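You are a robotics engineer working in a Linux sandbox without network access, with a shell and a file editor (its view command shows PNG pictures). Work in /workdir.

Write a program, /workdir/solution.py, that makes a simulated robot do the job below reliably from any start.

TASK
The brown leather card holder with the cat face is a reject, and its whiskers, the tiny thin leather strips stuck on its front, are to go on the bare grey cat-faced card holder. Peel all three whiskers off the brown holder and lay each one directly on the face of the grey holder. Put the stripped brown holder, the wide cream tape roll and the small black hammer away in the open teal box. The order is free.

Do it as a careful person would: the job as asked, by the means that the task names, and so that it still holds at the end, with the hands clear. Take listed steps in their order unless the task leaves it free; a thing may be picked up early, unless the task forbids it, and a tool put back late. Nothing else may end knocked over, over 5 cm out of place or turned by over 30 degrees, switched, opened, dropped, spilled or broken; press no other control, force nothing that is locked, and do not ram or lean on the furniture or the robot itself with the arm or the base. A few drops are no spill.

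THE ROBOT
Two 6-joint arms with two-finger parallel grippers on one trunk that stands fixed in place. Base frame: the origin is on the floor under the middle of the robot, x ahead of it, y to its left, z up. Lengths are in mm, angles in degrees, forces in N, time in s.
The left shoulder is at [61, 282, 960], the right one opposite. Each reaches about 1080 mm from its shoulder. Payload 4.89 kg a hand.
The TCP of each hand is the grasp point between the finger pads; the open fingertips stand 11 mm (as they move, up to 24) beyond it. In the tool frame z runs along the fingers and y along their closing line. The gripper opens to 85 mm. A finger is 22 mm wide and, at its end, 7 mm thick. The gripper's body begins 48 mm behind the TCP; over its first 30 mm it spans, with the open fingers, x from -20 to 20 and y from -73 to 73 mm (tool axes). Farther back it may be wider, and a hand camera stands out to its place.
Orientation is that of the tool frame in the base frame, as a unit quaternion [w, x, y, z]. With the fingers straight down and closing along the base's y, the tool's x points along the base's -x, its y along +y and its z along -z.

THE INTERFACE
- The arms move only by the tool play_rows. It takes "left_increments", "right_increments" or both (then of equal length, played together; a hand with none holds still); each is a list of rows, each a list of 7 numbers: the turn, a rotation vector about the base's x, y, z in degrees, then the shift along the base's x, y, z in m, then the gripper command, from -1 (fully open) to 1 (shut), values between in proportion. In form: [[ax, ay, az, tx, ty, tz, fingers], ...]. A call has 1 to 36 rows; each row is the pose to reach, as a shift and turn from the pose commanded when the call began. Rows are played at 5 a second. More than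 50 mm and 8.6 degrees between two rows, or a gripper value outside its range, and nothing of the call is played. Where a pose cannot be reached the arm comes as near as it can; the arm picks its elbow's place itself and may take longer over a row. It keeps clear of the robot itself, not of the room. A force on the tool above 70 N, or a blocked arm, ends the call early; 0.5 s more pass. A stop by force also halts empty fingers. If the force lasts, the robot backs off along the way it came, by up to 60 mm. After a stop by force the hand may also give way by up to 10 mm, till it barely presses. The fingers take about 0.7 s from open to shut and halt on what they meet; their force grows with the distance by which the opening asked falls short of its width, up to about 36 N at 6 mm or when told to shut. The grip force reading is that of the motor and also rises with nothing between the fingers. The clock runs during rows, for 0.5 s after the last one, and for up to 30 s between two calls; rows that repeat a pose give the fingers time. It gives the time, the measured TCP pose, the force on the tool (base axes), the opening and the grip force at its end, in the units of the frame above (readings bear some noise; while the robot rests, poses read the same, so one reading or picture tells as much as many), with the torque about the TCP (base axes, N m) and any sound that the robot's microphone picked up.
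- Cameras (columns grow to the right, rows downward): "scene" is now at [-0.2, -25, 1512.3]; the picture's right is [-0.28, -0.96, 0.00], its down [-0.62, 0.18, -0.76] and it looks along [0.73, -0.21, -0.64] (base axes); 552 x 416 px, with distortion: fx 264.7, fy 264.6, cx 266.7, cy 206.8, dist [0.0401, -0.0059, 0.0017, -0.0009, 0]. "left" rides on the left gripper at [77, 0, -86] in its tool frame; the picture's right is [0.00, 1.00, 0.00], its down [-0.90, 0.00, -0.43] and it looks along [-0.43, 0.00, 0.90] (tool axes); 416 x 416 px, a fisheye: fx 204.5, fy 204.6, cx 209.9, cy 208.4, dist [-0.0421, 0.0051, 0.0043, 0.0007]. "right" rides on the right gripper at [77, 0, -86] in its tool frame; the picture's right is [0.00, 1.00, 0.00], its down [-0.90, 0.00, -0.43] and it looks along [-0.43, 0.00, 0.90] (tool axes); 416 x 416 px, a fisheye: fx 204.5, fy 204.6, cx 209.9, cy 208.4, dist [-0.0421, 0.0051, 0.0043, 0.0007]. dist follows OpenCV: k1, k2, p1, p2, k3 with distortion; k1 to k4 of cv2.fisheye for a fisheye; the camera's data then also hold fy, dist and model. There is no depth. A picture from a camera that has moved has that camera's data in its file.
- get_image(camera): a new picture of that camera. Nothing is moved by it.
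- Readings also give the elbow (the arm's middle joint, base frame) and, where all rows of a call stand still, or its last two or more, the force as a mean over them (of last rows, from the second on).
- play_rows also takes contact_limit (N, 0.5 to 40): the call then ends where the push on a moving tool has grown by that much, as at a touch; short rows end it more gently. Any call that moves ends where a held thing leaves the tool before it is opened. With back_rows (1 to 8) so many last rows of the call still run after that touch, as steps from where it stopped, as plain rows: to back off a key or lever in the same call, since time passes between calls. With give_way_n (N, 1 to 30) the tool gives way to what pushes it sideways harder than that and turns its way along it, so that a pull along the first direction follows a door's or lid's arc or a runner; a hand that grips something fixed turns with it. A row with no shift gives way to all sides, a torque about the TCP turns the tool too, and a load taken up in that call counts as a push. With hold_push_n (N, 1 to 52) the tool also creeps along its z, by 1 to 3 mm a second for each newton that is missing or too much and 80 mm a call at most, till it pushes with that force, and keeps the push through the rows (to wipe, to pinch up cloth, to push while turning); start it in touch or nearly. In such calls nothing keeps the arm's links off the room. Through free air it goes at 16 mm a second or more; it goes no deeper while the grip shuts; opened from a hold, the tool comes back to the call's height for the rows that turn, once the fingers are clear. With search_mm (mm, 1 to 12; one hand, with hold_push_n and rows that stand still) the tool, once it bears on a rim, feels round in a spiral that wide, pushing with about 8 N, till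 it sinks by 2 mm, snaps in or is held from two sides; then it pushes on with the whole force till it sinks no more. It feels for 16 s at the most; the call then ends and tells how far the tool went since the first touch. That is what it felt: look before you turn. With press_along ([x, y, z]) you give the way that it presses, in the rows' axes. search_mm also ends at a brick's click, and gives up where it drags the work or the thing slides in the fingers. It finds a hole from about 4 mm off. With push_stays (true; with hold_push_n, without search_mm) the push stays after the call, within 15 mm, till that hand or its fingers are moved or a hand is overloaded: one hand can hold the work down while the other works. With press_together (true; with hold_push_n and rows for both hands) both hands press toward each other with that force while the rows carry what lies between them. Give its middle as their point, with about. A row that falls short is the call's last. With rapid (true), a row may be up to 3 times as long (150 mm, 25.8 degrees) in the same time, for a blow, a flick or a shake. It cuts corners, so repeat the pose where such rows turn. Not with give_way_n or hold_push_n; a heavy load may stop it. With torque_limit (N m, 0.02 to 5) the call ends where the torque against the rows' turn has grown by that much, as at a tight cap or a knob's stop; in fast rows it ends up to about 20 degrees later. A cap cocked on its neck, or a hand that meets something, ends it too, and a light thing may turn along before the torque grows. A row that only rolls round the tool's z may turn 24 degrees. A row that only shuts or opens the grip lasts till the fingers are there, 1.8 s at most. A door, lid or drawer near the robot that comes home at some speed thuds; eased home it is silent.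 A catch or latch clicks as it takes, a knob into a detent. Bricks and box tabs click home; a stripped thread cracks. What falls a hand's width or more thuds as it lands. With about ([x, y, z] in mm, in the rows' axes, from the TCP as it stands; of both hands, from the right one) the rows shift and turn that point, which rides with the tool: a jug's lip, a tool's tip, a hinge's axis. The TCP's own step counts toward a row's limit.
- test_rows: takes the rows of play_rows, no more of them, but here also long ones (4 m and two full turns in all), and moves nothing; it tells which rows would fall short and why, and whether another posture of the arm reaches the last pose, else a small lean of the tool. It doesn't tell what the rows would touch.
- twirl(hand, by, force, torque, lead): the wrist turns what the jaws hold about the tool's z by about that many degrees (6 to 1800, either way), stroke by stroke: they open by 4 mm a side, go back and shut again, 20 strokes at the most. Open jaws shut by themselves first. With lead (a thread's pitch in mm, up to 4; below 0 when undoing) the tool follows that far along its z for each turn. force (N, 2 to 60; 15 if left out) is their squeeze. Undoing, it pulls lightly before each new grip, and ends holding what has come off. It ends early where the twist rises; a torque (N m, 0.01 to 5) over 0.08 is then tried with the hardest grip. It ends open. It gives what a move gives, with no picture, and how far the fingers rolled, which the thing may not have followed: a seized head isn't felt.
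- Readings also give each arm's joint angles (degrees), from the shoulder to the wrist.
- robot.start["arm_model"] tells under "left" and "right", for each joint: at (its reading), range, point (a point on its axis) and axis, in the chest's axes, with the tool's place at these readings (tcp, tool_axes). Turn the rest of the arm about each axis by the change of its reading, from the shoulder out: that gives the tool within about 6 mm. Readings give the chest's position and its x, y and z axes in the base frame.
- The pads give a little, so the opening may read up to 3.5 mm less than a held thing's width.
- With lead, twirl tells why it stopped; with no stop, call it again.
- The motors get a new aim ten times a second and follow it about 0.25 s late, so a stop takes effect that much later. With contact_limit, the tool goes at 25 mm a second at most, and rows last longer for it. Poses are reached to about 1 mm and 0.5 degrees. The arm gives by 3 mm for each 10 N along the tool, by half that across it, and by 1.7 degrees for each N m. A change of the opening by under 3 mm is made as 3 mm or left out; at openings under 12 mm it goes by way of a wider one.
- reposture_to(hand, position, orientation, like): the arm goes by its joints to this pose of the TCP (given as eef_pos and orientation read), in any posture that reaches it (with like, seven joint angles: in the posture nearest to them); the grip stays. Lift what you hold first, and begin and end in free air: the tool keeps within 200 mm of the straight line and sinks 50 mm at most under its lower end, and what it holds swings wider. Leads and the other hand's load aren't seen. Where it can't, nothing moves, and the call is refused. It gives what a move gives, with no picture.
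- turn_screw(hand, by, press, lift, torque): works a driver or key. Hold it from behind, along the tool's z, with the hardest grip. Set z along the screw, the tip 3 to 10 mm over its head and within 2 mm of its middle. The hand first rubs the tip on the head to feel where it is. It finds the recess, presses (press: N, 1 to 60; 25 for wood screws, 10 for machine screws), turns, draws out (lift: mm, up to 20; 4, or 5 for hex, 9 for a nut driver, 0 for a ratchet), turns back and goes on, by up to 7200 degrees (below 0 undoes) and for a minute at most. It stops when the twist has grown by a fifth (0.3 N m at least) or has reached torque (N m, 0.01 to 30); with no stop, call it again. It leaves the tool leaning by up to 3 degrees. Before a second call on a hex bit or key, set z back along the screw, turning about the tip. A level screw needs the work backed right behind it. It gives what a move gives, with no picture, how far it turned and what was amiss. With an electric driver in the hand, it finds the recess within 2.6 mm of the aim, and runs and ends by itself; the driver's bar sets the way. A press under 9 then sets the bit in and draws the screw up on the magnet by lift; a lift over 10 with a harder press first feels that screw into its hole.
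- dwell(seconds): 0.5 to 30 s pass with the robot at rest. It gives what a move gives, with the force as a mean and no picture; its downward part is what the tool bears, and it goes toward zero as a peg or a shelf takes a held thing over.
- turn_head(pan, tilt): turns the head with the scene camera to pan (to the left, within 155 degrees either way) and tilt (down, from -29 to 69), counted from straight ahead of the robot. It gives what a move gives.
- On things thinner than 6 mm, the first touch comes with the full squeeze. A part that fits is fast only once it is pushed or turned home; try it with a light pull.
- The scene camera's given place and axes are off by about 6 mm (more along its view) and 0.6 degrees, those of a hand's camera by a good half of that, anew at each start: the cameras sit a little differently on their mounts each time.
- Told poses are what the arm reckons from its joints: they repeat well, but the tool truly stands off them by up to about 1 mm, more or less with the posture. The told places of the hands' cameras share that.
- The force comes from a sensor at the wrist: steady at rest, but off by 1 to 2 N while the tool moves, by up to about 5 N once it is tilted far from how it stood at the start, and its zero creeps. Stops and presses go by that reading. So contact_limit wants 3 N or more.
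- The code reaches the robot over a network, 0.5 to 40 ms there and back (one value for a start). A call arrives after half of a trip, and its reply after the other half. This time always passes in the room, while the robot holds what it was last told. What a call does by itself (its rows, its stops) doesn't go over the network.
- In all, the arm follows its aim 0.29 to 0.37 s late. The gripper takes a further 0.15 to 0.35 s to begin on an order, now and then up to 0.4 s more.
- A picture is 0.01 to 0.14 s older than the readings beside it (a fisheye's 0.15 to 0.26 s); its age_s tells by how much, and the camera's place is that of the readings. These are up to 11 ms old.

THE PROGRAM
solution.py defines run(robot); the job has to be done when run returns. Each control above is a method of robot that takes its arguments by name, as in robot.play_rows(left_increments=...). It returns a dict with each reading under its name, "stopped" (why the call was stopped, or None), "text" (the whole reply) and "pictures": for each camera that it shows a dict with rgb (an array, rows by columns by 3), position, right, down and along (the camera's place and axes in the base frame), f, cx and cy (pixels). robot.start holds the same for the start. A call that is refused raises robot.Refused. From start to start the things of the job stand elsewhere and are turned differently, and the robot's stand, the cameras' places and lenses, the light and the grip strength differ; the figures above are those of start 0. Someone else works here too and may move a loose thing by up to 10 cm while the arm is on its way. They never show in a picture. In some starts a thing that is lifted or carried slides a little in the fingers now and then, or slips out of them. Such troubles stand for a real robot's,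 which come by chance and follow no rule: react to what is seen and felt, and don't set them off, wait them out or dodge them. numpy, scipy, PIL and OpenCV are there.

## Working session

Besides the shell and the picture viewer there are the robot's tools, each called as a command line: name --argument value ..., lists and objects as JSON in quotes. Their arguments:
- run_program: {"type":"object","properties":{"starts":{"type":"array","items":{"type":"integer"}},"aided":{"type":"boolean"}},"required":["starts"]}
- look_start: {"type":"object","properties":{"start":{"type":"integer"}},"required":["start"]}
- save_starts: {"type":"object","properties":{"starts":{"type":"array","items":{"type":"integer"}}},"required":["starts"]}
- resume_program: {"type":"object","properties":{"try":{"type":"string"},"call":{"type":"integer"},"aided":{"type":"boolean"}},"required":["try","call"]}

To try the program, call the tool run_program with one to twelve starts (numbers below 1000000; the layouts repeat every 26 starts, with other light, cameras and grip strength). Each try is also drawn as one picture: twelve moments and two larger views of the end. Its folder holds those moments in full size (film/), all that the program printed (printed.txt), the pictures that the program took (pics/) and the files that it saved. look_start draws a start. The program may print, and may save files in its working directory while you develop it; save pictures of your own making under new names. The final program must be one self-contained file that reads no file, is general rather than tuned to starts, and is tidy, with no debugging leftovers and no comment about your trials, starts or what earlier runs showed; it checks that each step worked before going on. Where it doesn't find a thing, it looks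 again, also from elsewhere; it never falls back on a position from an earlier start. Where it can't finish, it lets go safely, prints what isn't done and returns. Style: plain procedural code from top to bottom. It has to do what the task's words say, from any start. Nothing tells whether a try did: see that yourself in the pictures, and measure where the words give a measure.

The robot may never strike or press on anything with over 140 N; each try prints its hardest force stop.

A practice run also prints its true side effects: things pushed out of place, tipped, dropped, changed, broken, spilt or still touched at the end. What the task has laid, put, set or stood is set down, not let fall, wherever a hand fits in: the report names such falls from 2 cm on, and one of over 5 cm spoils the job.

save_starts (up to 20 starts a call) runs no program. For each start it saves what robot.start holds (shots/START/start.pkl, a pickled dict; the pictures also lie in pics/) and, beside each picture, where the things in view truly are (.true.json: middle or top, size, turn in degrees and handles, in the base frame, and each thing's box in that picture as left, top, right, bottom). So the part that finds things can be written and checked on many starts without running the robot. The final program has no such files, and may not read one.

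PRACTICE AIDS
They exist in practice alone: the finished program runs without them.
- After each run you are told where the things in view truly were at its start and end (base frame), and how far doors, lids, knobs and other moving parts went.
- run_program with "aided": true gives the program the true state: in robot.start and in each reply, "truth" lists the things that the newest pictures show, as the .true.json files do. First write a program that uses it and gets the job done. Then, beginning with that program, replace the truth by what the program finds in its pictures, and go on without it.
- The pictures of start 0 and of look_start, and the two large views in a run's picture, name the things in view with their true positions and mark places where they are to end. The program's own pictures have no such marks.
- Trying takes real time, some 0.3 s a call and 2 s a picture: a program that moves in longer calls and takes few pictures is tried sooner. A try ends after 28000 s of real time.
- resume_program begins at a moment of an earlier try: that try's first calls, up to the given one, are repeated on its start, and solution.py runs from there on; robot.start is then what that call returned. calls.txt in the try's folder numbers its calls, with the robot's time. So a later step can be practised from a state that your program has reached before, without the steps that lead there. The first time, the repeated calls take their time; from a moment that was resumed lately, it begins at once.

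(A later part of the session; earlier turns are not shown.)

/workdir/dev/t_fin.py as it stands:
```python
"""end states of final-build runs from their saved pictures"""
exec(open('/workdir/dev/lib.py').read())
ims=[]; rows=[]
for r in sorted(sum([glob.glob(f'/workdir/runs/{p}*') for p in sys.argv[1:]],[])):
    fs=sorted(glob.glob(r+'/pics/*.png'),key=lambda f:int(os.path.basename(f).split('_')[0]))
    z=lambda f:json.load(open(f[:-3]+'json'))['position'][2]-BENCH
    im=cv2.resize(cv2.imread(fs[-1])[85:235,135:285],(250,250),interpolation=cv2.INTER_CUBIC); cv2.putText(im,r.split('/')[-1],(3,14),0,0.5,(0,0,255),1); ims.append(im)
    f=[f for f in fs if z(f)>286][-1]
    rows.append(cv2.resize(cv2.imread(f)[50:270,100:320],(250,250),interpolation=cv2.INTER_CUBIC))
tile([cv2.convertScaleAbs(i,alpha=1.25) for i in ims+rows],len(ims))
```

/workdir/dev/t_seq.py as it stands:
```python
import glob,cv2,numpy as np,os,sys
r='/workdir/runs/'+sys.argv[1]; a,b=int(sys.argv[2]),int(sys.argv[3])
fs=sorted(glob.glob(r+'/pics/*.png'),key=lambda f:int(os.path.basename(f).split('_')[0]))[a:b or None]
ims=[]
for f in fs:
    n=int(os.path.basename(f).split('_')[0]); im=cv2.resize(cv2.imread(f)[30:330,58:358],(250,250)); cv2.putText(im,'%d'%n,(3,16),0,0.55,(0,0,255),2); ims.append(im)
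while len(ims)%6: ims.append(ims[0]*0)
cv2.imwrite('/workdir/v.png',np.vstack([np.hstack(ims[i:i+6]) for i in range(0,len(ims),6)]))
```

View /workdir/v2.png

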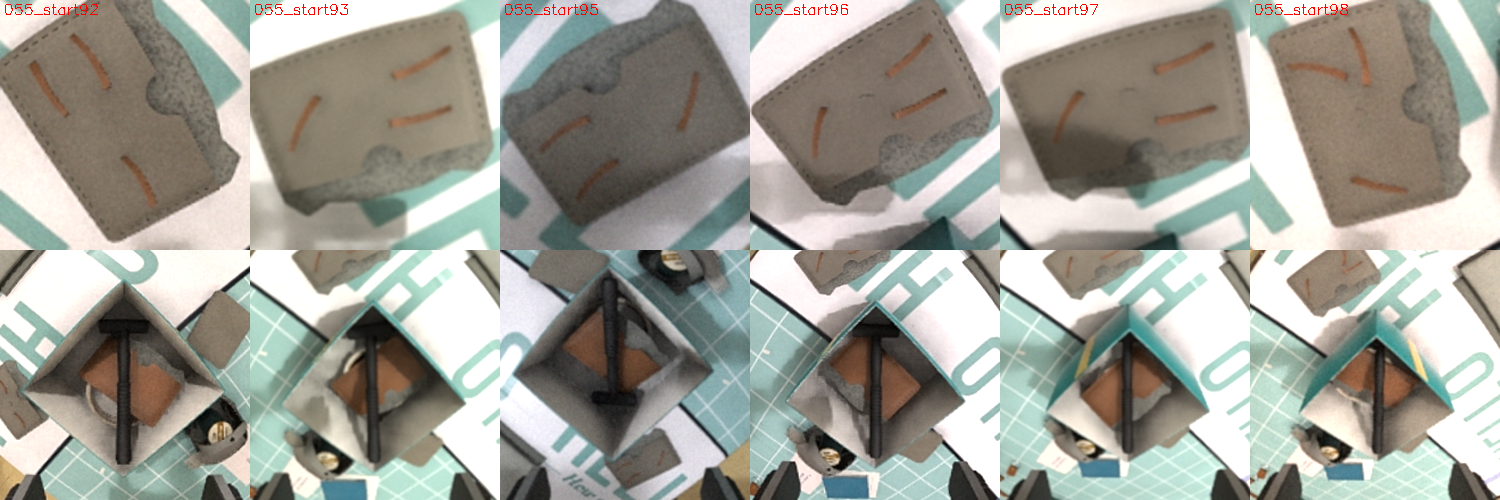

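View /workdir/v.png

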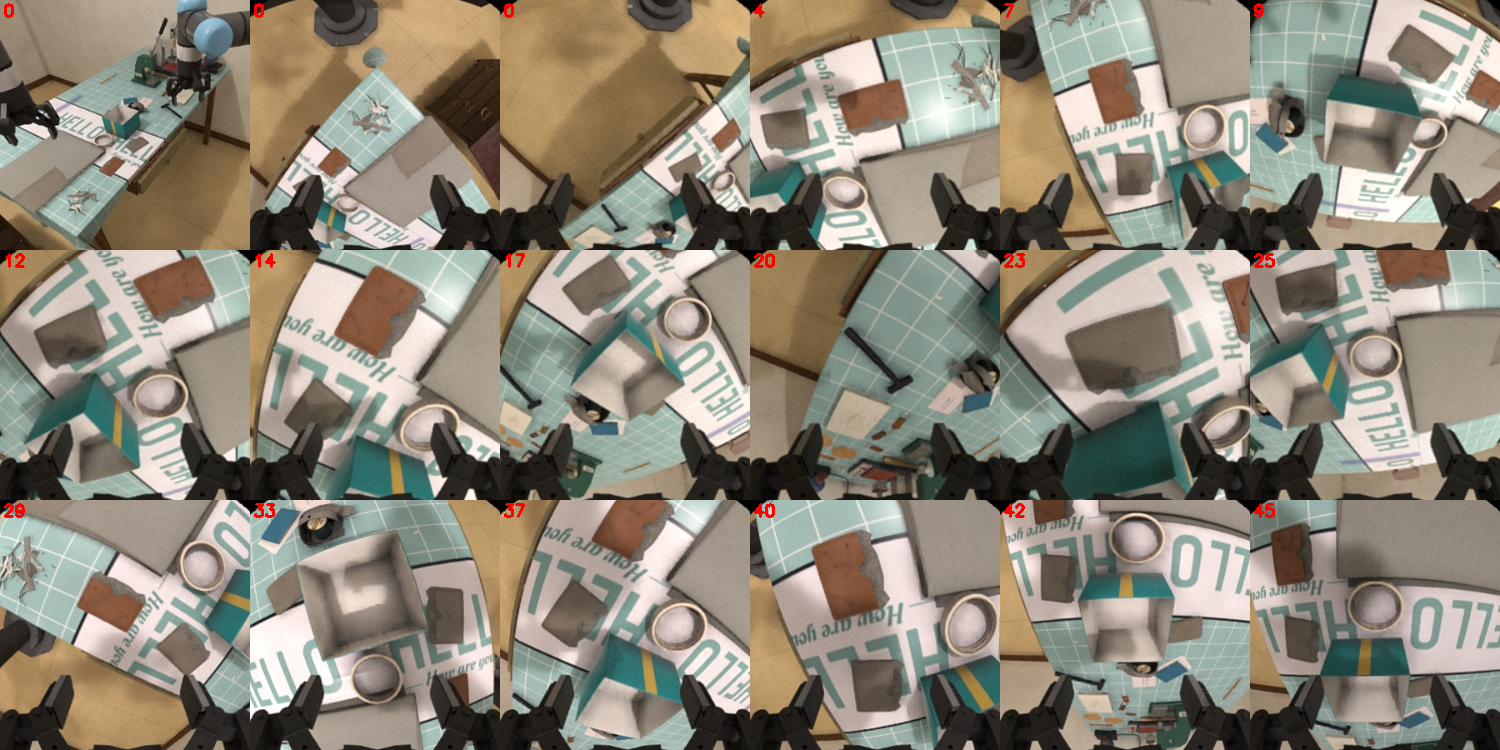

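run_program --starts '[99,100,101,102,103,110]'

```text
start 99: the program ran to its end; ended at 289 s after 136 calls; force stops 0; side effects: none; picture: runs/056_start99/film.png
truly, at the start (base frame, mm): cat card holder middle [614.0, -49.0, 753.0], turned -59.0 degrees; brown cat holder middle [503.0, 79.0, 753.0], turned -45.0 degrees; double-sided tape roll middle [667.0, 108.0, 762.0], turned -45.0 degrees; small hammer middle [702.0, -224.0, 758.0], turned 122.0 degrees; folded faux leather middle [591.0, 338.0, 758.0], its own corners [[459.0, 258.0, 761.0], [341.0, 364.0, 754.0], [558.0, 581.0, 755.0], [555.0, 583.0, 761.0]], 59% lying open; folded leather liner sheet middle [578.0, 343.0, 759.0], its own corners [[340.0, 368.0, 758.0], [342.0, 365.0, 757.0], [558.0, 581.0, 757.0], [555.0, 583.0, 759.0]], 52% lying open; faux leather sheet middle [589.0, 342.0, 753.0], its own corners [[356.0, 373.0, 753.0], [616.0, 101.0, 753.0], [822.0, 316.0, 753.0], [561.0, 578.0, 753.0]], 100% lying open; faux leather sheet middle [589.0, 341.0, 751.0], its own corners [[357.0, 374.0, 751.0], [616.0, 97.0, 751.0], [824.0, 314.0, 751.0], [561.0, 578.0, 751.0]], 100% lying open; gift box middle [767.0, -11.0, 798.0], turned -45.0 degrees
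truly, at the end (base frame, mm): cat card holder middle [614.0, -49.0, 753.0], turned -59.0 degrees; brown cat holder middle [770.0, 1.0, 790.0], turned -38.0 degrees; double-sided tape roll middle [768.0, 14.0, 763.0], turned -9.0 degrees; small hammer middle [767.0, -2.0, 800.0], turned 89.0 degrees; folded leather liner sheet middle [578.0, 343.0, 758.0], its own corners [[340.0, 368.0, 758.0], [342.0, 365.0, 757.0], [558.0, 581.0, 757.0], [555.0, 583.0, 759.0]], 52% lying open; folded faux leather middle [591.0, 338.0, 758.0], its own corners [[459.0, 258.0, 761.0], [341.0, 364.0, 754.0], [558.0, 581.0, 755.0], [555.0, 583.0, 761.0]], 59% lying open; faux leather sheet middle [589.0, 342.0, 753.0], its own corners [[356.0, 373.0, 753.0], [616.0, 101.0, 753.0], [822.0, 316.0, 753.0], [561.0, 578.0, 753.0]], 100% lying open; faux leather sheet middle [589.0, 341.0, 751.0], its own corners [[357.0, 374.0, 751.0], [616.0, 97.0, 751.0], [824.0, 314.0, 751.0], [561.0, 578.0, 751.0]], 100% lying open
truly, parts that move: table drawer slides from 0 (shut) to 280 (open) mm: 0 at the start, 0 to 0 on the way, 0 at the end
Backing off: the hammer was moved

start 100: the program ran to its end; ended at 329 s after 157 calls; force stops 0; side effects: none; picture: runs/056_start100/film.png
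truly, at the start (base frame, mm): cat card holder middle [756.0, 22.0, 753.0], turned -59.0 degrees; brown cat holder middle [644.0, 150.0, 753.0], turned -45.0 degrees; double-sided tape roll middle [809.0, 179.0, 762.0], turned -45.0 degrees; small hammer middle [927.0, -145.0, 758.0], turned -124.0 degrees; leather offcut middle [518.0, 272.0, 752.0], turned -45.0 degrees; leather offcut middle [481.0, 280.0, 751.0], turned -45.0 degrees; tape liner scrap middle [461.0, 296.0, 752.0], turned -45.0 degrees; leather offcut middle [498.0, 259.0, 750.0], turned -45.0 degrees; leather offcut middle [522.0, 256.0, 752.0], turned -45.0 degrees; thread wisp middle [459.0, 287.0, 750.0], turned -45.0 degrees; leather offcut middle [534.0, 274.0, 752.0], turned -45.0 degrees; leather offcut middle [459.0, 307.0, 751.0], turned -45.0 degrees; leather offcut middle [492.0, 315.0, 751.0], turned -45.0 degrees; folded leather liner sheet middle [719.0, 414.0, 759.0], its own corners [[481.0, 439.0, 758.0], [483.0, 436.0, 757.0], [699.0, 652.0, 757.0], [696.0, 654.0, 759.0]], 52% lying open; folded faux leather middle [732.0, 409.0, 758.0], its own corners [[600.0, 328.0, 761.0], [482.0, 435.0, 754.0], [699.0, 652.0, 755.0], [696.0, 654.0, 761.0]], 59% lying open; faux leather sheet middle [730.0, 413.0, 753.0], its own corners [[497.0, 444.0, 753.0], [757.0, 172.0, 753.0], [963.0, 387.0, 753.0], [702.0, 649.0, 753.0]], 100% lying open
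truly, at the end (base frame, mm): cat card holder middle [756.0, 22.0, 753.0], turned -59.0 degrees; brown cat holder middle [915.0, 67.0, 787.0], turned -48.0 degrees; double-sided tape roll middle [936.0, 61.0, 763.0], turned -71.0 degrees; small hammer middle [919.0, 59.0, 799.0], turned 1.0 degrees; leather offcut middle [492.0, 315.0, 751.0], turned -45.0 degrees; folded leather liner sheet middle [719.0, 414.0, 758.0], its own corners [[481.0, 439.0, 758.0], [483.0, 436.0, 757.0], [699.0, 652.0, 757.0], [696.0, 654.0, 759.0]], 52% lying open; folded faux leather middle [732.0, 409.0, 758.0], its own corners [[600.0, 328.0, 761.0], [482.0, 435.0, 754.0], [699.0, 652.0, 755.0], [696.0, 654.0, 761.0]], 59% lying open
truly, parts that move: table drawer slides from 0 (shut) to 280 (open) mm: 0 at the start, 0 to 0 on the way, 0 at the end

start 101: the program ran to its end; ended at 369 s after 184 calls; force stops 0; side effects: none; picture: runs/056_start101/film.png
truly, at the start (base frame, mm): cat card holder middle [756.0, -48.0, 753.0], turned -59.0 degrees; brown cat holder middle [644.0, 79.0, 753.0], turned -45.0 degrees; double-sided tape roll middle [809.0, 108.0, 762.0], turned -45.0 degrees; small hammer middle [931.0, -256.0, 758.0], turned -31.0 degrees; leather offcut middle [534.0, 203.0, 752.0], turned -45.0 degrees; folded leather liner sheet middle [719.0, 343.0, 759.0], its own corners [[481.0, 369.0, 758.0], [483.0, 365.0, 757.0], [699.0, 581.0, 757.0], [696.0, 584.0, 759.0]], 52% lying open; leather offcut middle [518.0, 201.0, 752.0], turned -45.0 degrees; folded faux leather middle [732.0, 338.0, 758.0], its own corners [[600.0, 258.0, 761.0], [482.0, 364.0, 754.0], [699.0, 581.0, 755.0], [696.0, 584.0, 761.0]], 59% lying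 open; leather offcut middle [492.0, 245.0, 751.0], turned -45.0 degrees; leather offcut middle [522.0, 185.0, 752.0], turned -45.0 degrees; faux leather sheet middle [730.0, 342.0, 753.0], its own corners [[497.0, 373.0, 753.0], [757.0, 101.0, 753.0], [964.0, 317.0, 753.0], [702.0, 578.0, 753.0]], 100% lying open; faux leather sheet middle [731.0, 341.0, 751.0], its own corners [[498.0, 374.0, 751.0], [757.0, 97.0, 751.0], [965.0, 315.0, 751.0], [702.0, 578.0, 751.0]], 100% lying open; leather offcut middle [481.0, 209.0, 751.0], turned -45.0 degrees; leather offcut middle [498.0, 188.0, 750.0], turned -45.0 degrees; leather offcut middle [459.0, 236.0, 751.0], turned -45.0 degrees; tape liner scrap middle [461.0, 225.0, 752.0], turned -45.0 degrees
truly, at the end (base frame, mm): crooked brown whisker middle [728.0, -36.0, 756.0], turned -44.0 degrees; cat card holder middle [757.0, -51.0, 753.0], turned -59.0 degrees; brown whisker middle [749.0, -30.0, 756.0], turned -59.0 degrees; brown whisker middle [764.0, -77.0, 756.0], turned 166.0 degrees; brown cat holder middle [900.0, -22.0, 784.0], turned -150.0 degrees; gift box top [908.0, -11.0, 754.0], turned -45.0 degrees; double-sided tape roll middle [924.0, 1.0, 763.0], turned -73.0 degrees; small hammer middle [918.0, -12.0, 806.0], turned 1.0 degrees
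truly, parts that move: table drawer slides from 0 (shut) to 280 (open) mm: 0 at the start, 0 to 0 on the way, 0 at the end
Backing off: stopped in row 18 (right hand): the held thing left the tool; the commanded pose is now the measured one
Backing off: stopped in row 6 (right hand): the held thing left the tool; the commanded pose is now the measured one

start 102: the program ran to its end; ended at 271 s after 129 calls; force stops 0; side effects: none; picture: runs/056_start102/film.png
truly, at the start (base frame, mm): cat card holder middle [650.0, -84.0, 753.0], turned -59.0 degrees; brown cat holder middle [538.0, 44.0, 753.0], turned -45.0 degrees; double-sided tape roll middle [703.0, 72.0, 762.0], turned -45.0 degrees; small hammer middle [836.0, -281.0, 758.0], turned 179.0 degrees; folded leather liner sheet middle [613.0, 307.0, 759.0], its own corners [[375.0, 333.0, 758.0], [377.0, 330.0, 757.0], [593.0, 546.0, 757.0], [590.0, 548.0, 759.0]], 52% lying open; leather offcut middle [428.0, 168.0, 752.0], turned -45.0 degrees; folded faux leather middle [626.0, 303.0, 758.0], its own corners [[494.0, 222.0, 761.0], [376.0, 328.0, 754.0], [593.0, 546.0, 755.0], [590.0, 548.0, 761.0]], 59% lying open; leather offcut middle [412.0, 166.0, 752.0], turned -45.0 degrees; leather offcut middle [416.0, 150.0, 752.0], turned -45.0 degrees; leather offcut middle [386.0, 209.0, 751.0], turned -45.0 degrees; faux leather sheet middle [624.0, 307.0, 753.0], its own corners [[391.0, 338.0, 753.0], [651.0, 65.0, 753.0], [857.0, 281.0, 753.0], [596.0, 543.0, 753.0]], 100% lying open; faux leather sheet middle [625.0, 305.0, 751.0], its own corners [[392.0, 338.0, 751.0], [651.0, 61.0, 751.0], [859.0, 279.0, 751.0], [596.0, 543.0, 751.0]], 100% lying open; leather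 offcut middle [392.0, 152.0, 750.0], turned -45.0 degrees; leather offcut middle [375.0, 174.0, 751.0], turned -45.0 degrees; leather offcut middle [353.0, 201.0, 751.0], turned -45.0 degrees; tape liner scrap middle [355.0, 190.0, 752.0], turned -45.0 degrees
truly, at the end (base frame, mm): cat card holder middle [650.0, -84.0, 753.0], turned -59.0 degrees; brown cat holder middle [801.0, -40.0, 786.0], turned -49.0 degrees; double-sided tape roll middle [776.0, -46.0, 763.0], turned -75.0 degrees; small hammer middle [793.0, -44.0, 800.0], turned -179.0 degrees; folded leather liner sheet middle [613.0, 307.0, 758.0], its own corners [[375.0, 333.0, 758.0], [377.0, 330.0, 757.0], [593.0, 546.0, 757.0], [590.0, 548.0, 759.0]], 52% lying open; folded faux leather middle [626.0, 303.0, 758.0], its own corners [[494.0, 222.0, 761.0], [376.0, 328.0, 754.0], [593.0, 546.0, 755.0], [590.0, 548.0, 761.0]], 59% lying open
truly, parts that move: table drawer slides from 0 (shut) to 280 (open) mm: 0 at the start, 0 to 0 on the way, 0 at the end

start 103: the program ran to its end; ended at 308 s after 149 calls; force stops 0; side effects: none; picture: runs/056_start103/film.png
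truly, at the start (base frame, mm): cat card holder middle [685.0, -49.0, 753.0], turned -59.0 degrees; brown cat holder middle [574.0, 79.0, 753.0], turned -45.0 degrees; double-sided tape roll middle [738.0, 108.0, 762.0], turned -45.0 degrees; small hammer middle [844.0, -237.0, 758.0], turned -138.0 degrees; leather offcut middle [463.0, 203.0, 752.0], turned -45.0 degrees; leather offcut middle [451.0, 185.0, 752.0], turned -45.0 degrees; folded leather liner sheet middle [649.0, 343.0, 759.0], its own corners [[411.0, 368.0, 758.0], [413.0, 365.0, 757.0], [628.0, 581.0, 757.0], [626.0, 583.0, 759.0]], 52% lying open; leather offcut middle [447.0, 201.0, 752.0], turned -45.0 degrees; folded faux leather middle [662.0, 338.0, 758.0], its own corners [[529.0, 258.0, 761.0], [411.0, 364.0, 754.0], [628.0, 581.0, 755.0], [626.0, 583.0, 761.0]], 59% lying open; faux leather sheet middle [659.0, 342.0, 753.0], its own corners [[427.0, 373.0, 753.0], [687.0, 101.0, 753.0], [893.0, 316.0, 753.0], [631.0, 578.0, 753.0]], 100% lying open; faux leather sheet middle [660.0, 341.0, 751.0], its own corners [[427.0, 374.0, 751.0], [686.0, 97.0, 751.0], [895.0, 314.0, 751.0], [631.0, 578.0, 751.0]], 100% lying open; leather offcut middle [428.0, 188.0, 750.0], turned -45.0 degrees; leather offcut middle [422.0, 244.0, 751.0], turned -45.0 degrees; leather offcut middle [410.0, 209.0, 751.0], turned -45.0 degrees; thread wisp middle [389.0, 216.0, 750.0], turned -45.0 degrees; tape liner scrap middle [390.0, 225.0, 752.0], turned -45.0 degrees
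truly, at the end (base frame, mm): cat card holder middle [685.0, -49.0, 753.0], turned -59.0 degrees; brown cat holder middle [846.0, -16.0, 787.0], turned -41.0 degrees; double-sided tape roll middle [838.0, -40.0, 763.0], turned -163.0 degrees; small hammer middle [837.0, -23.0, 801.0], turned -90.0 degrees; folded leather liner sheet middle [649.0, 343.0, 758.0], its own corners [[411.0, 368.0, 758.0], [413.0, 365.0, 757.0], [628.0, 581.0, 757.0], [626.0, 583.0, 759.0]], 52% lying open; folded faux leather middle [662.0, 338.0, 758.0], its own corners [[529.0, 258.0, 761.0], [411.0, 364.0, 754.0], [628.0, 581.0, 755.0], [626.0, 583.0, 761.0]], 59% lying open; faux leather sheet middle [659.0, 342.0, 753.0], its own corners [[427.0, 373.0, 753.0], [687.0, 101.0, 753.0], [893.0, 316.0, 753.0], [631.0, 578.0, 753.0]], 100% lying open; faux leather sheet middle [660.0, 341.0, 751.0], its own corners [[427.0, 374.0, 751.0], [686.0, 97.0, 751.0], [895.0, 314.0, 751.0], [631.0, 578.0, 751.0]], 100% lying open
truly, parts that move: table drawer slides from 0 (shut) to 280 (open) mm: 0 at the start, 0 to 0 on the way, 0 at the end
Backing off: the hammer is not between the fingers

start 110: the program ran to its end; ended at 273 s after 129 calls; force stops 0; side effects: none; picture: runs/056_start110/film.png
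truly, at the start (base frame, mm): cat card holder middle [756.0, -119.0, 753.0], turned -59.0 degrees; brown cat holder middle [645.0, 8.0, 753.0], turned -45.0 degrees; double-sided tape roll middle [809.0, 37.0, 762.0], turned -45.0 degrees; small hammer middle [986.0, -358.0, 758.0], turned -120.0 degrees; leather offcut middle [534.0, 132.0, 752.0], turned -45.0 degrees; leather offcut middle [518.0, 130.0, 752.0], turned -45.0 degrees; leather offcut middle [522.0, 114.0, 752.0], turned -45.0 degrees; leather offcut middle [537.0, 143.0, 751.0], turned -45.0 degrees; leather offcut middle [498.0, 117.0, 750.0], turned -45.0 degrees; leather offcut middle [481.0, 138.0, 751.0], turned -45.0 degrees; leather offcut middle [493.0, 174.0, 751.0], turned -45.0 degrees; leather sliver middle [485.0, 81.0, 750.0], turned -45.0 degrees; tape liner scrap middle [461.0, 155.0, 752.0], turned -45.0 degrees; thread wisp middle [459.0, 145.0, 750.0], turned -45.0 degrees; tape liner scrap middle [455.0, 134.0, 752.0], turned -45.0 degrees; leather offcut middle [459.0, 165.0, 751.0], turned -45.0 degrees
truly, at the end (base frame, mm): cat card holder middle [756.0, -121.0, 753.0], turned -59.0 degrees; brown cat holder middle [912.0, -91.0, 788.0], turned -130.0 degrees; double-sided tape roll middle [935.0, -81.0, 763.0], turned 11.0 degrees; small hammer middle [917.0, -81.0, 800.0], turned 0.0 degrees
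truly, parts that move: table drawer slides from 0 (shut) to 280 (open) mm: 0 at the start, 0 to 0 on the way, 0 at the end; rivet press ram slides from 0 (shut) to 26 (open) mm: -0 at the start, -0 to -0 on the way, -0 at the end
```

```bash
cd /workdir; python3 dev/t_fin.py 056; cp v.png v2.png; python3 dev/t_seq.py 056_start101 -23 -11
```

```text
(no output)
```

View /workdir/v2.png

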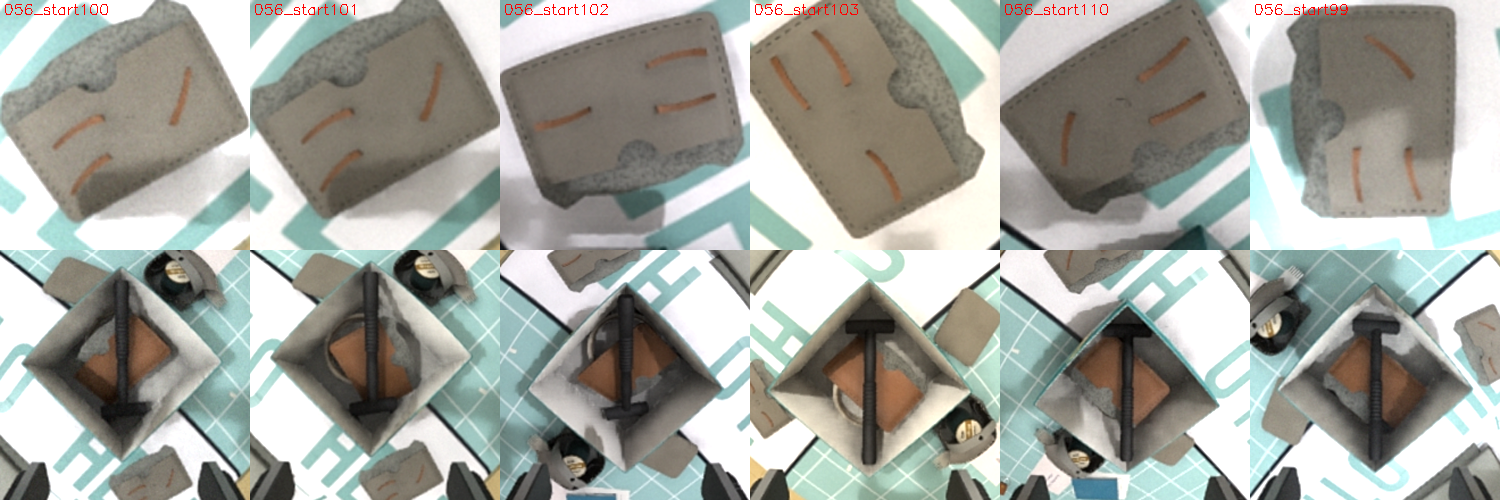

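View /workdir/v.png

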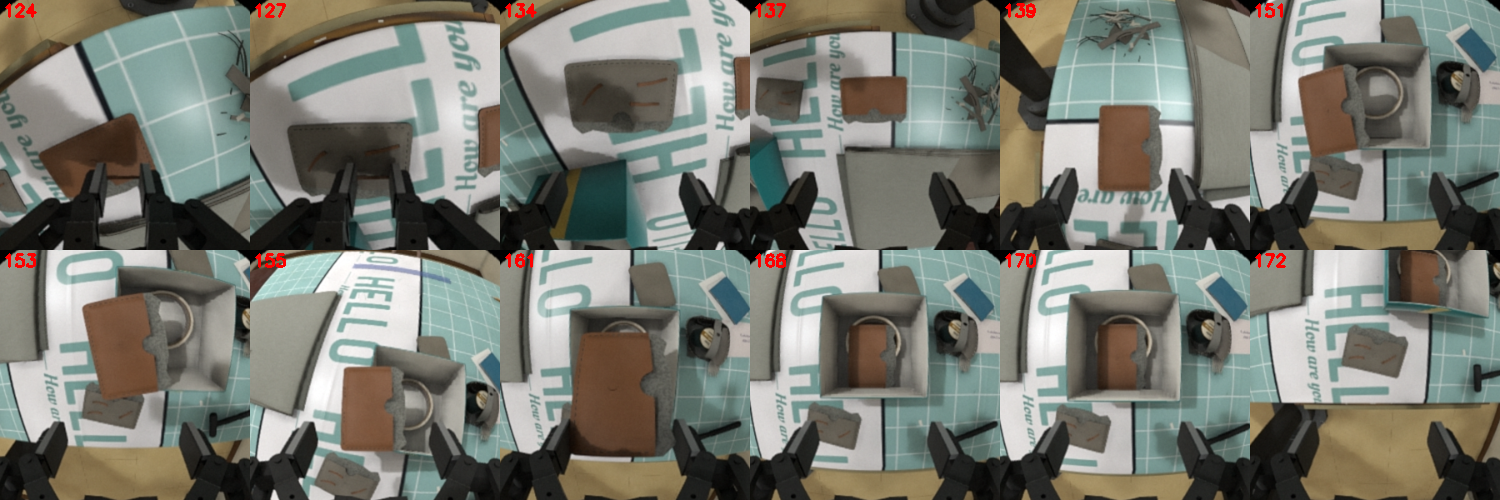

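```bash
cd /workdir && cmp solution.py dev/solution_053.py && echo same && wc -l solution.py && grep -nE "open\(|pickle|truth|imwrite|np\.load|np\.save" solution.py | head; cat dev/t_fin.py
```

```text
same
1664 solution.py
"""end states of final-build runs from their saved pictures"""
exec(open('/workdir/dev/lib.py').read())
ims=[]; rows=[]
for r in sorted(sum([glob.glob(f'/workdir/runs/{p}*') for p in sys.argv[1:]],[])):
    fs=sorted(glob.glob(r+'/pics/*.png'),key=lambda f:int(os.path.basename(f).split('_')[0]))
    z=lambda f:json.load(open(f[:-3]+'json'))['position'][2]-BENCH
    im=cv2.resize(cv2.imread(fs[-1])[85:235,135:285],(250,250),interpolation=cv2.INTER_CUBIC); cv2.putText(im,r.split('/')[-1],(3,14),0,0.5,(0,0,255),1); ims.append(im)
    f=[f for f in fs if z(f)>286][-1]
    rows.append(cv2.resize(cv2.imread(f)[50:270,100:320],(250,250),interpolation=cv2.INTER_CUBIC))
tile([cv2.convertScaleAbs(i,alpha=1.25) for i in ims+rows],len(ims))
```

run_program --starts '[116,120]'

```text
start 116: the program ran to its end; ended at 308 s after 144 calls; force stops 0; side effects: none; picture: runs/057_start116/film.png
truly, at the start (base frame, mm): cat card holder middle [685.0, 22.0, 753.0], turned -59.0 degrees; brown cat holder middle [574.0, 150.0, 753.0], turned -45.0 degrees; double-sided tape roll middle [738.0, 178.0, 762.0], turned -45.0 degrees; small hammer middle [835.0, -199.0, 758.0], turned -75.0 degrees; leather offcut middle [463.0, 274.0, 752.0], turned -45.0 degrees; leather offcut middle [451.0, 256.0, 752.0], turned -45.0 degrees; leather offcut middle [447.0, 272.0, 752.0], turned -45.0 degrees; leather offcut middle [428.0, 258.0, 750.0], turned -45.0 degrees; leather offcut middle [410.0, 280.0, 751.0], turned -45.0 degrees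; leather offcut middle [422.0, 315.0, 751.0], turned -45.0 degrees; thread wisp middle [389.0, 287.0, 750.0], turned -45.0 degrees; tape liner scrap middle [390.0, 296.0, 752.0], turned -45.0 degrees; leather offcut middle [388.0, 307.0, 751.0], turned -45.0 degrees; folded leather liner sheet middle [649.0, 413.0, 759.0], its own corners [[411.0, 439.0, 758.0], [413.0, 436.0, 757.0], [628.0, 651.0, 757.0], [626.0, 654.0, 759.0]], 52% lying open
truly, at the end (base frame, mm): cat card holder middle [686.0, 21.0, 753.0], turned -59.0 degrees; brown whisker middle [678.0, 42.0, 756.0], turned -59.0 degrees; brown cat holder middle [840.0, 55.0, 787.0], turned -131.0 degrees; gift box top [838.0, 60.0, 754.0], turned -45.0 degrees; double-sided tape roll middle [861.0, 64.0, 763.0], turned -72.0 degrees; small hammer middle [847.0, 61.0, 801.0], turned -1.0 degrees; folded leather liner sheet middle [649.0, 413.0, 758.0], its own corners [[411.0, 439.0, 758.0], [413.0, 436.0, 757.0], [628.0, 651.0, 757.0], [626.0, 654.0, 759.0]], 52% lying open; folded faux leather middle [662.0, 408.0, 758.0], its own corners [[529.0, 328.0, 761.0], [411.0, 434.0, 754.0], [628.0, 651.0, 755.0], [626.0, 654.0, 761.0]], 59% lying open; faux leather sheet middle [659.0, 413.0, 753.0], its own corners [[427.0, 444.0, 753.0], [687.0, 171.0, 753.0], [893.0, 387.0, 753.0], [631.0, 648.0, 753.0]], 100% lying open; faux leather sheet middle [660.0, 411.0, 751.0], its own corners [[427.0, 444.0, 751.0], [686.0, 167.0, 751.0], [895.0, 385.0, 751.0], [631.0, 648.0, 751.0]], 100% lying open
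truly, parts that move: table drawer slides from 0 (shut) to 280 (open) mm: 0 at the start, 0 to 0 on the way, 0 at the end

start 120: the program ran to its end; ended at 333 s after 163 calls; force stops 0; side effects: none; picture: runs/057_start120/film.png
truly, at the start (base frame, mm): cat card holder middle [650.0, 57.0, 753.0], turned -59.0 degrees; brown cat holder middle [538.0, 185.0, 753.0], turned -45.0 degrees; double-sided tape roll middle [703.0, 214.0, 762.0], turned -45.0 degrees; small hammer middle [824.0, -154.0, 758.0], turned -91.0 degrees; folded leather liner sheet middle [614.0, 449.0, 759.0], its own corners [[375.0, 475.0, 758.0], [377.0, 471.0, 757.0], [593.0, 687.0, 757.0], [591.0, 689.0, 759.0]], 52% lying open; folded faux leather middle [626.0, 444.0, 758.0], its own corners [[494.0, 364.0, 761.0], [376.0, 470.0, 754.0], [593.0, 687.0, 755.0], [590.0, 689.0, 761.0]], 59% lying open; faux leather sheet middle [624.0, 448.0, 753.0], its own corners [[391.0, 479.0, 753.0], [651.0, 207.0, 753.0], [858.0, 422.0, 753.0], [596.0, 684.0, 753.0]], 100% lying open; faux leather sheet middle [625.0, 447.0, 751.0], its own corners [[392.0, 480.0, 751.0], [651.0, 203.0, 751.0], [859.0, 420.0, 751.0], [596.0, 684.0, 751.0]], 100% lying open
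truly, at the end (base frame, mm): cat card holder middle [650.0, 57.0, 753.0], turned -59.0 degrees; brown cat holder middle [813.0, 94.0, 791.0], turned -133.0 degrees; gift box top [801.0, 96.0, 754.0], turned -45.0 degrees; double-sided tape roll middle [828.0, 96.0, 764.0], turned -76.0 degrees; small hammer middle [811.0, 97.0, 800.0], turned -1.0 degrees; folded leather liner sheet middle [614.0, 449.0, 758.0], its own corners [[375.0, 475.0, 758.0], [377.0, 471.0, 757.0], [593.0, 687.0, 757.0], [591.0, 689.0, 759.0]], 52% lying open; folded faux leather middle [626.0, 444.0, 758.0], its own corners [[494.0, 364.0, 761.0], [376.0, 470.0, 754.0], [593.0, 687.0, 755.0], [590.0, 689.0, 761.0]], 59% lying open; faux leather sheet middle [624.0, 448.0, 753.0], its own corners [[391.0, 479.0, 753.0], [651.0, 207.0, 753.0], [858.0, 422.0, 753.0], [596.0, 684.0, 753.0]], 100% lying open; faux leather sheet middle [625.0, 447.0, 751.0], its own corners [[392.0, 480.0, 751.0], [651.0, 203.0, 751.0], [859.0, 420.0, 751.0], [596.0, 684.0, 751.0]], 100% lying open; leather offcut middle [386.0, 351.0, 751.0], turned -45.0 degrees
truly, parts that move: table drawer slides from 0 (shut) to 280 (open) mm: 0 at the start, 0 to 0 on the way, 0 at the end
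Backing off: the hammer is not between the fingers
```

```bash
cd /workdir && python3 dev/t_fin.py 057; grep -n "def tile" -A10 dev/lib.py; for r in runs/057*; do echo == $r; cat $r/printed.txt; done
```

```text
16:def tile(ims,cols,out='v.png',sc=1):
17-    ims=[cv2.resize(i if i.ndim==3 else cv2.cvtColor(i,cv2.COLOR_GRAY2BGR),None,fx=sc,fy=sc,interpolation=cv2.INTER_CUBIC) for i in ims]
18-    H=max(i.shape[0] for i in ims);W=max(i.shape[1] for i in ims)
19-    ims=[cv2.copyMakeBorder(i,0,H-i.shape[0],0,W-i.shape[1],0) for i in ims]
20-    while len(ims)%cols: ims.append(ims[0]*0)
21-    cv2.imwrite(out,cv2.vconcat([cv2.hconcat(ims[i:i+cols]) for i in range(0,len(ims),cols)]))
22-np.set_printoptions(precision=2,suppress=True,linewidth=160)
23-def start_views(s):
24-    d=pickle.load(open(f'/workdir/shots/{s}/start.pkl','rb')); now['reading']=d; now['casts']={}
25-    T={}
26-    for c in ['scene','left','right']:
== runs/057_start116
== runs/057_start120
Backing off: the hammer is not between the fingers
```

View /workdir/runs/057_start116/film.png

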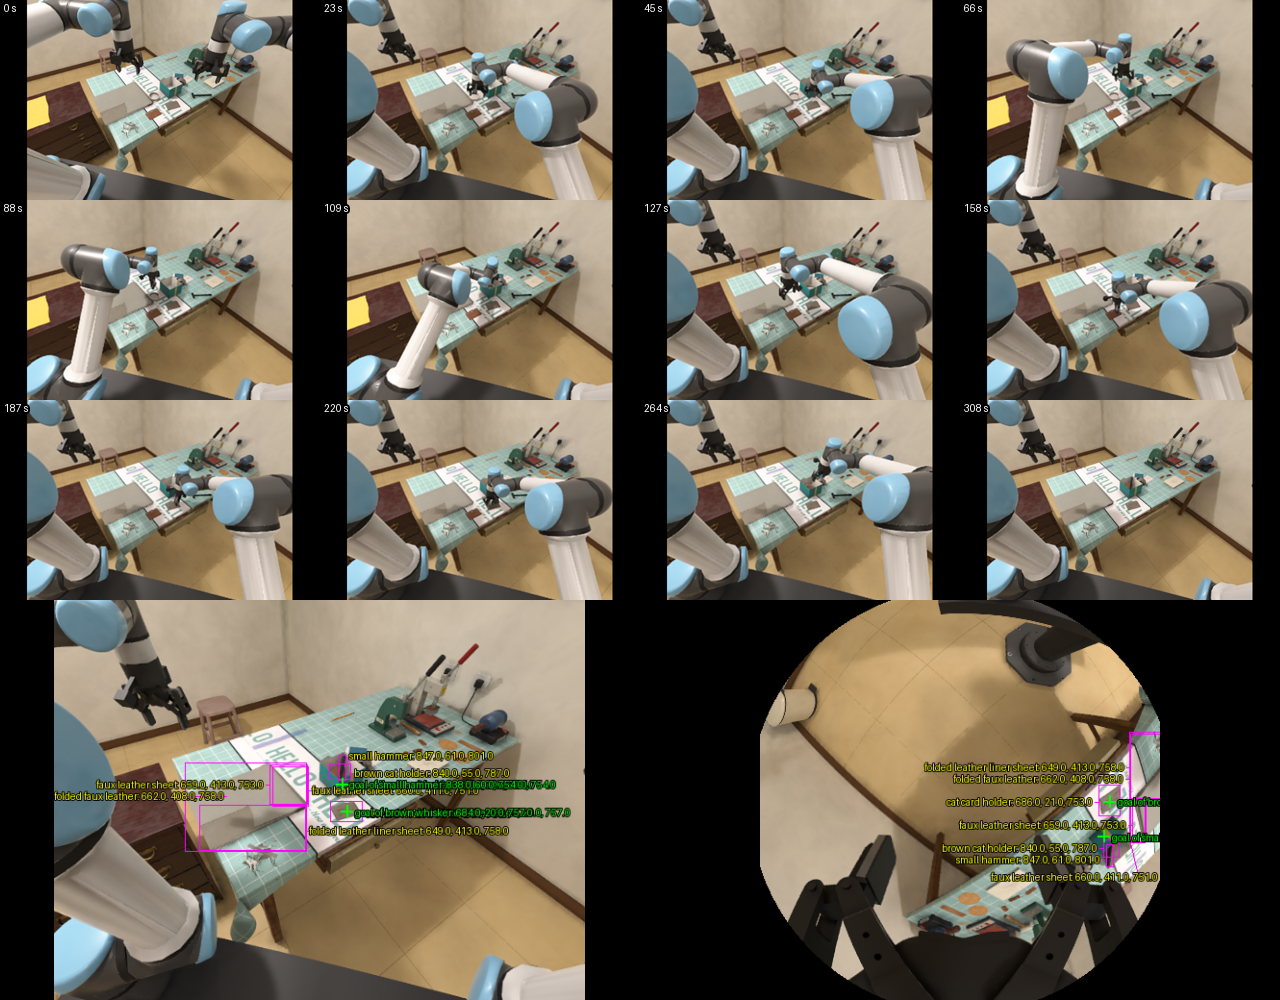

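View /workdir/runs/057_start120/film.png

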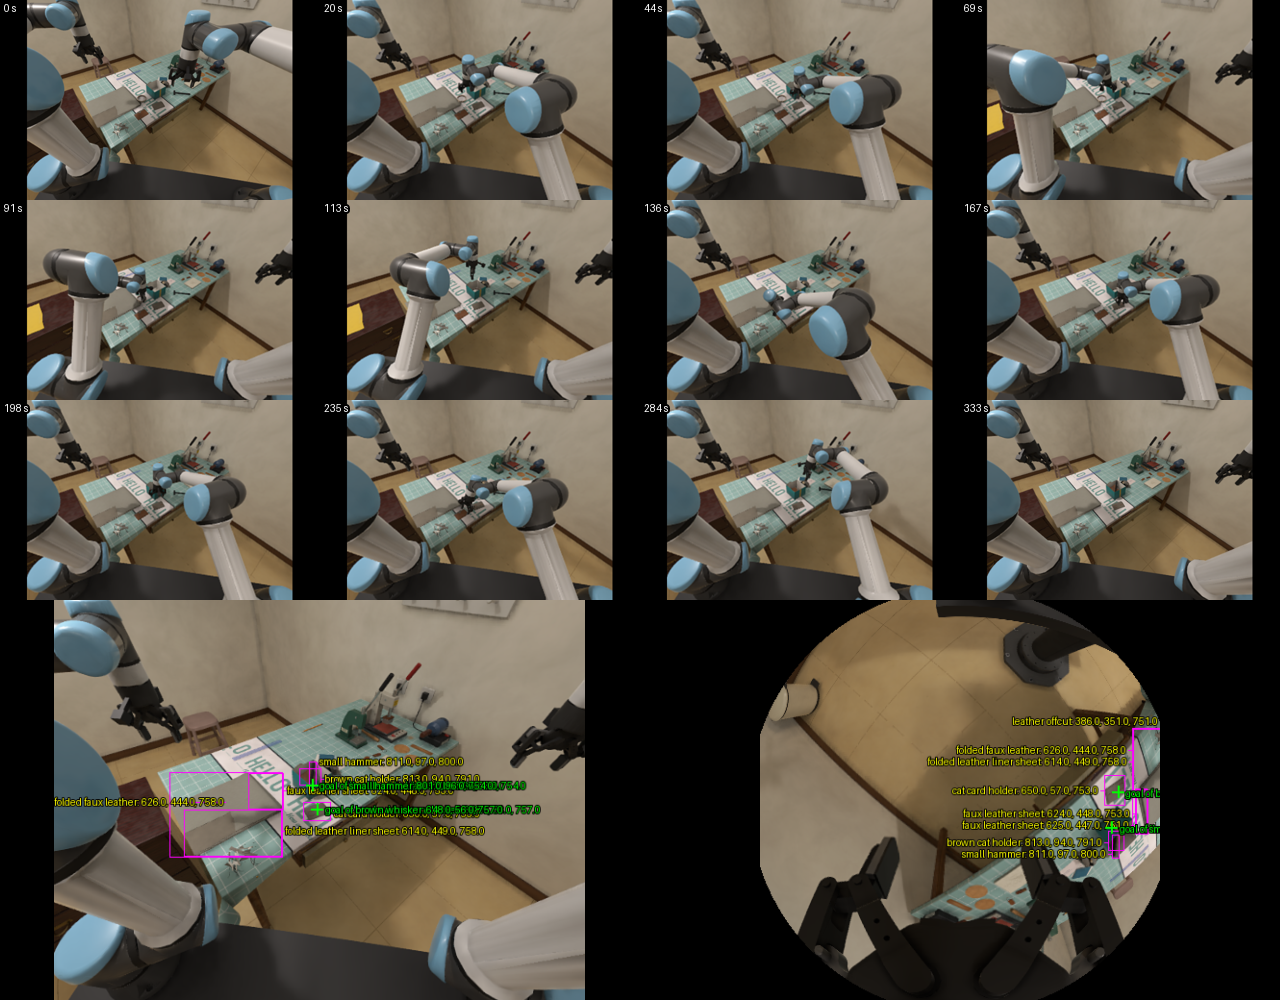

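View /workdir/v.png

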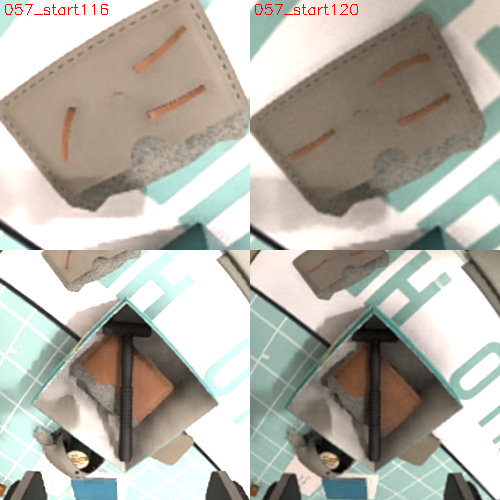

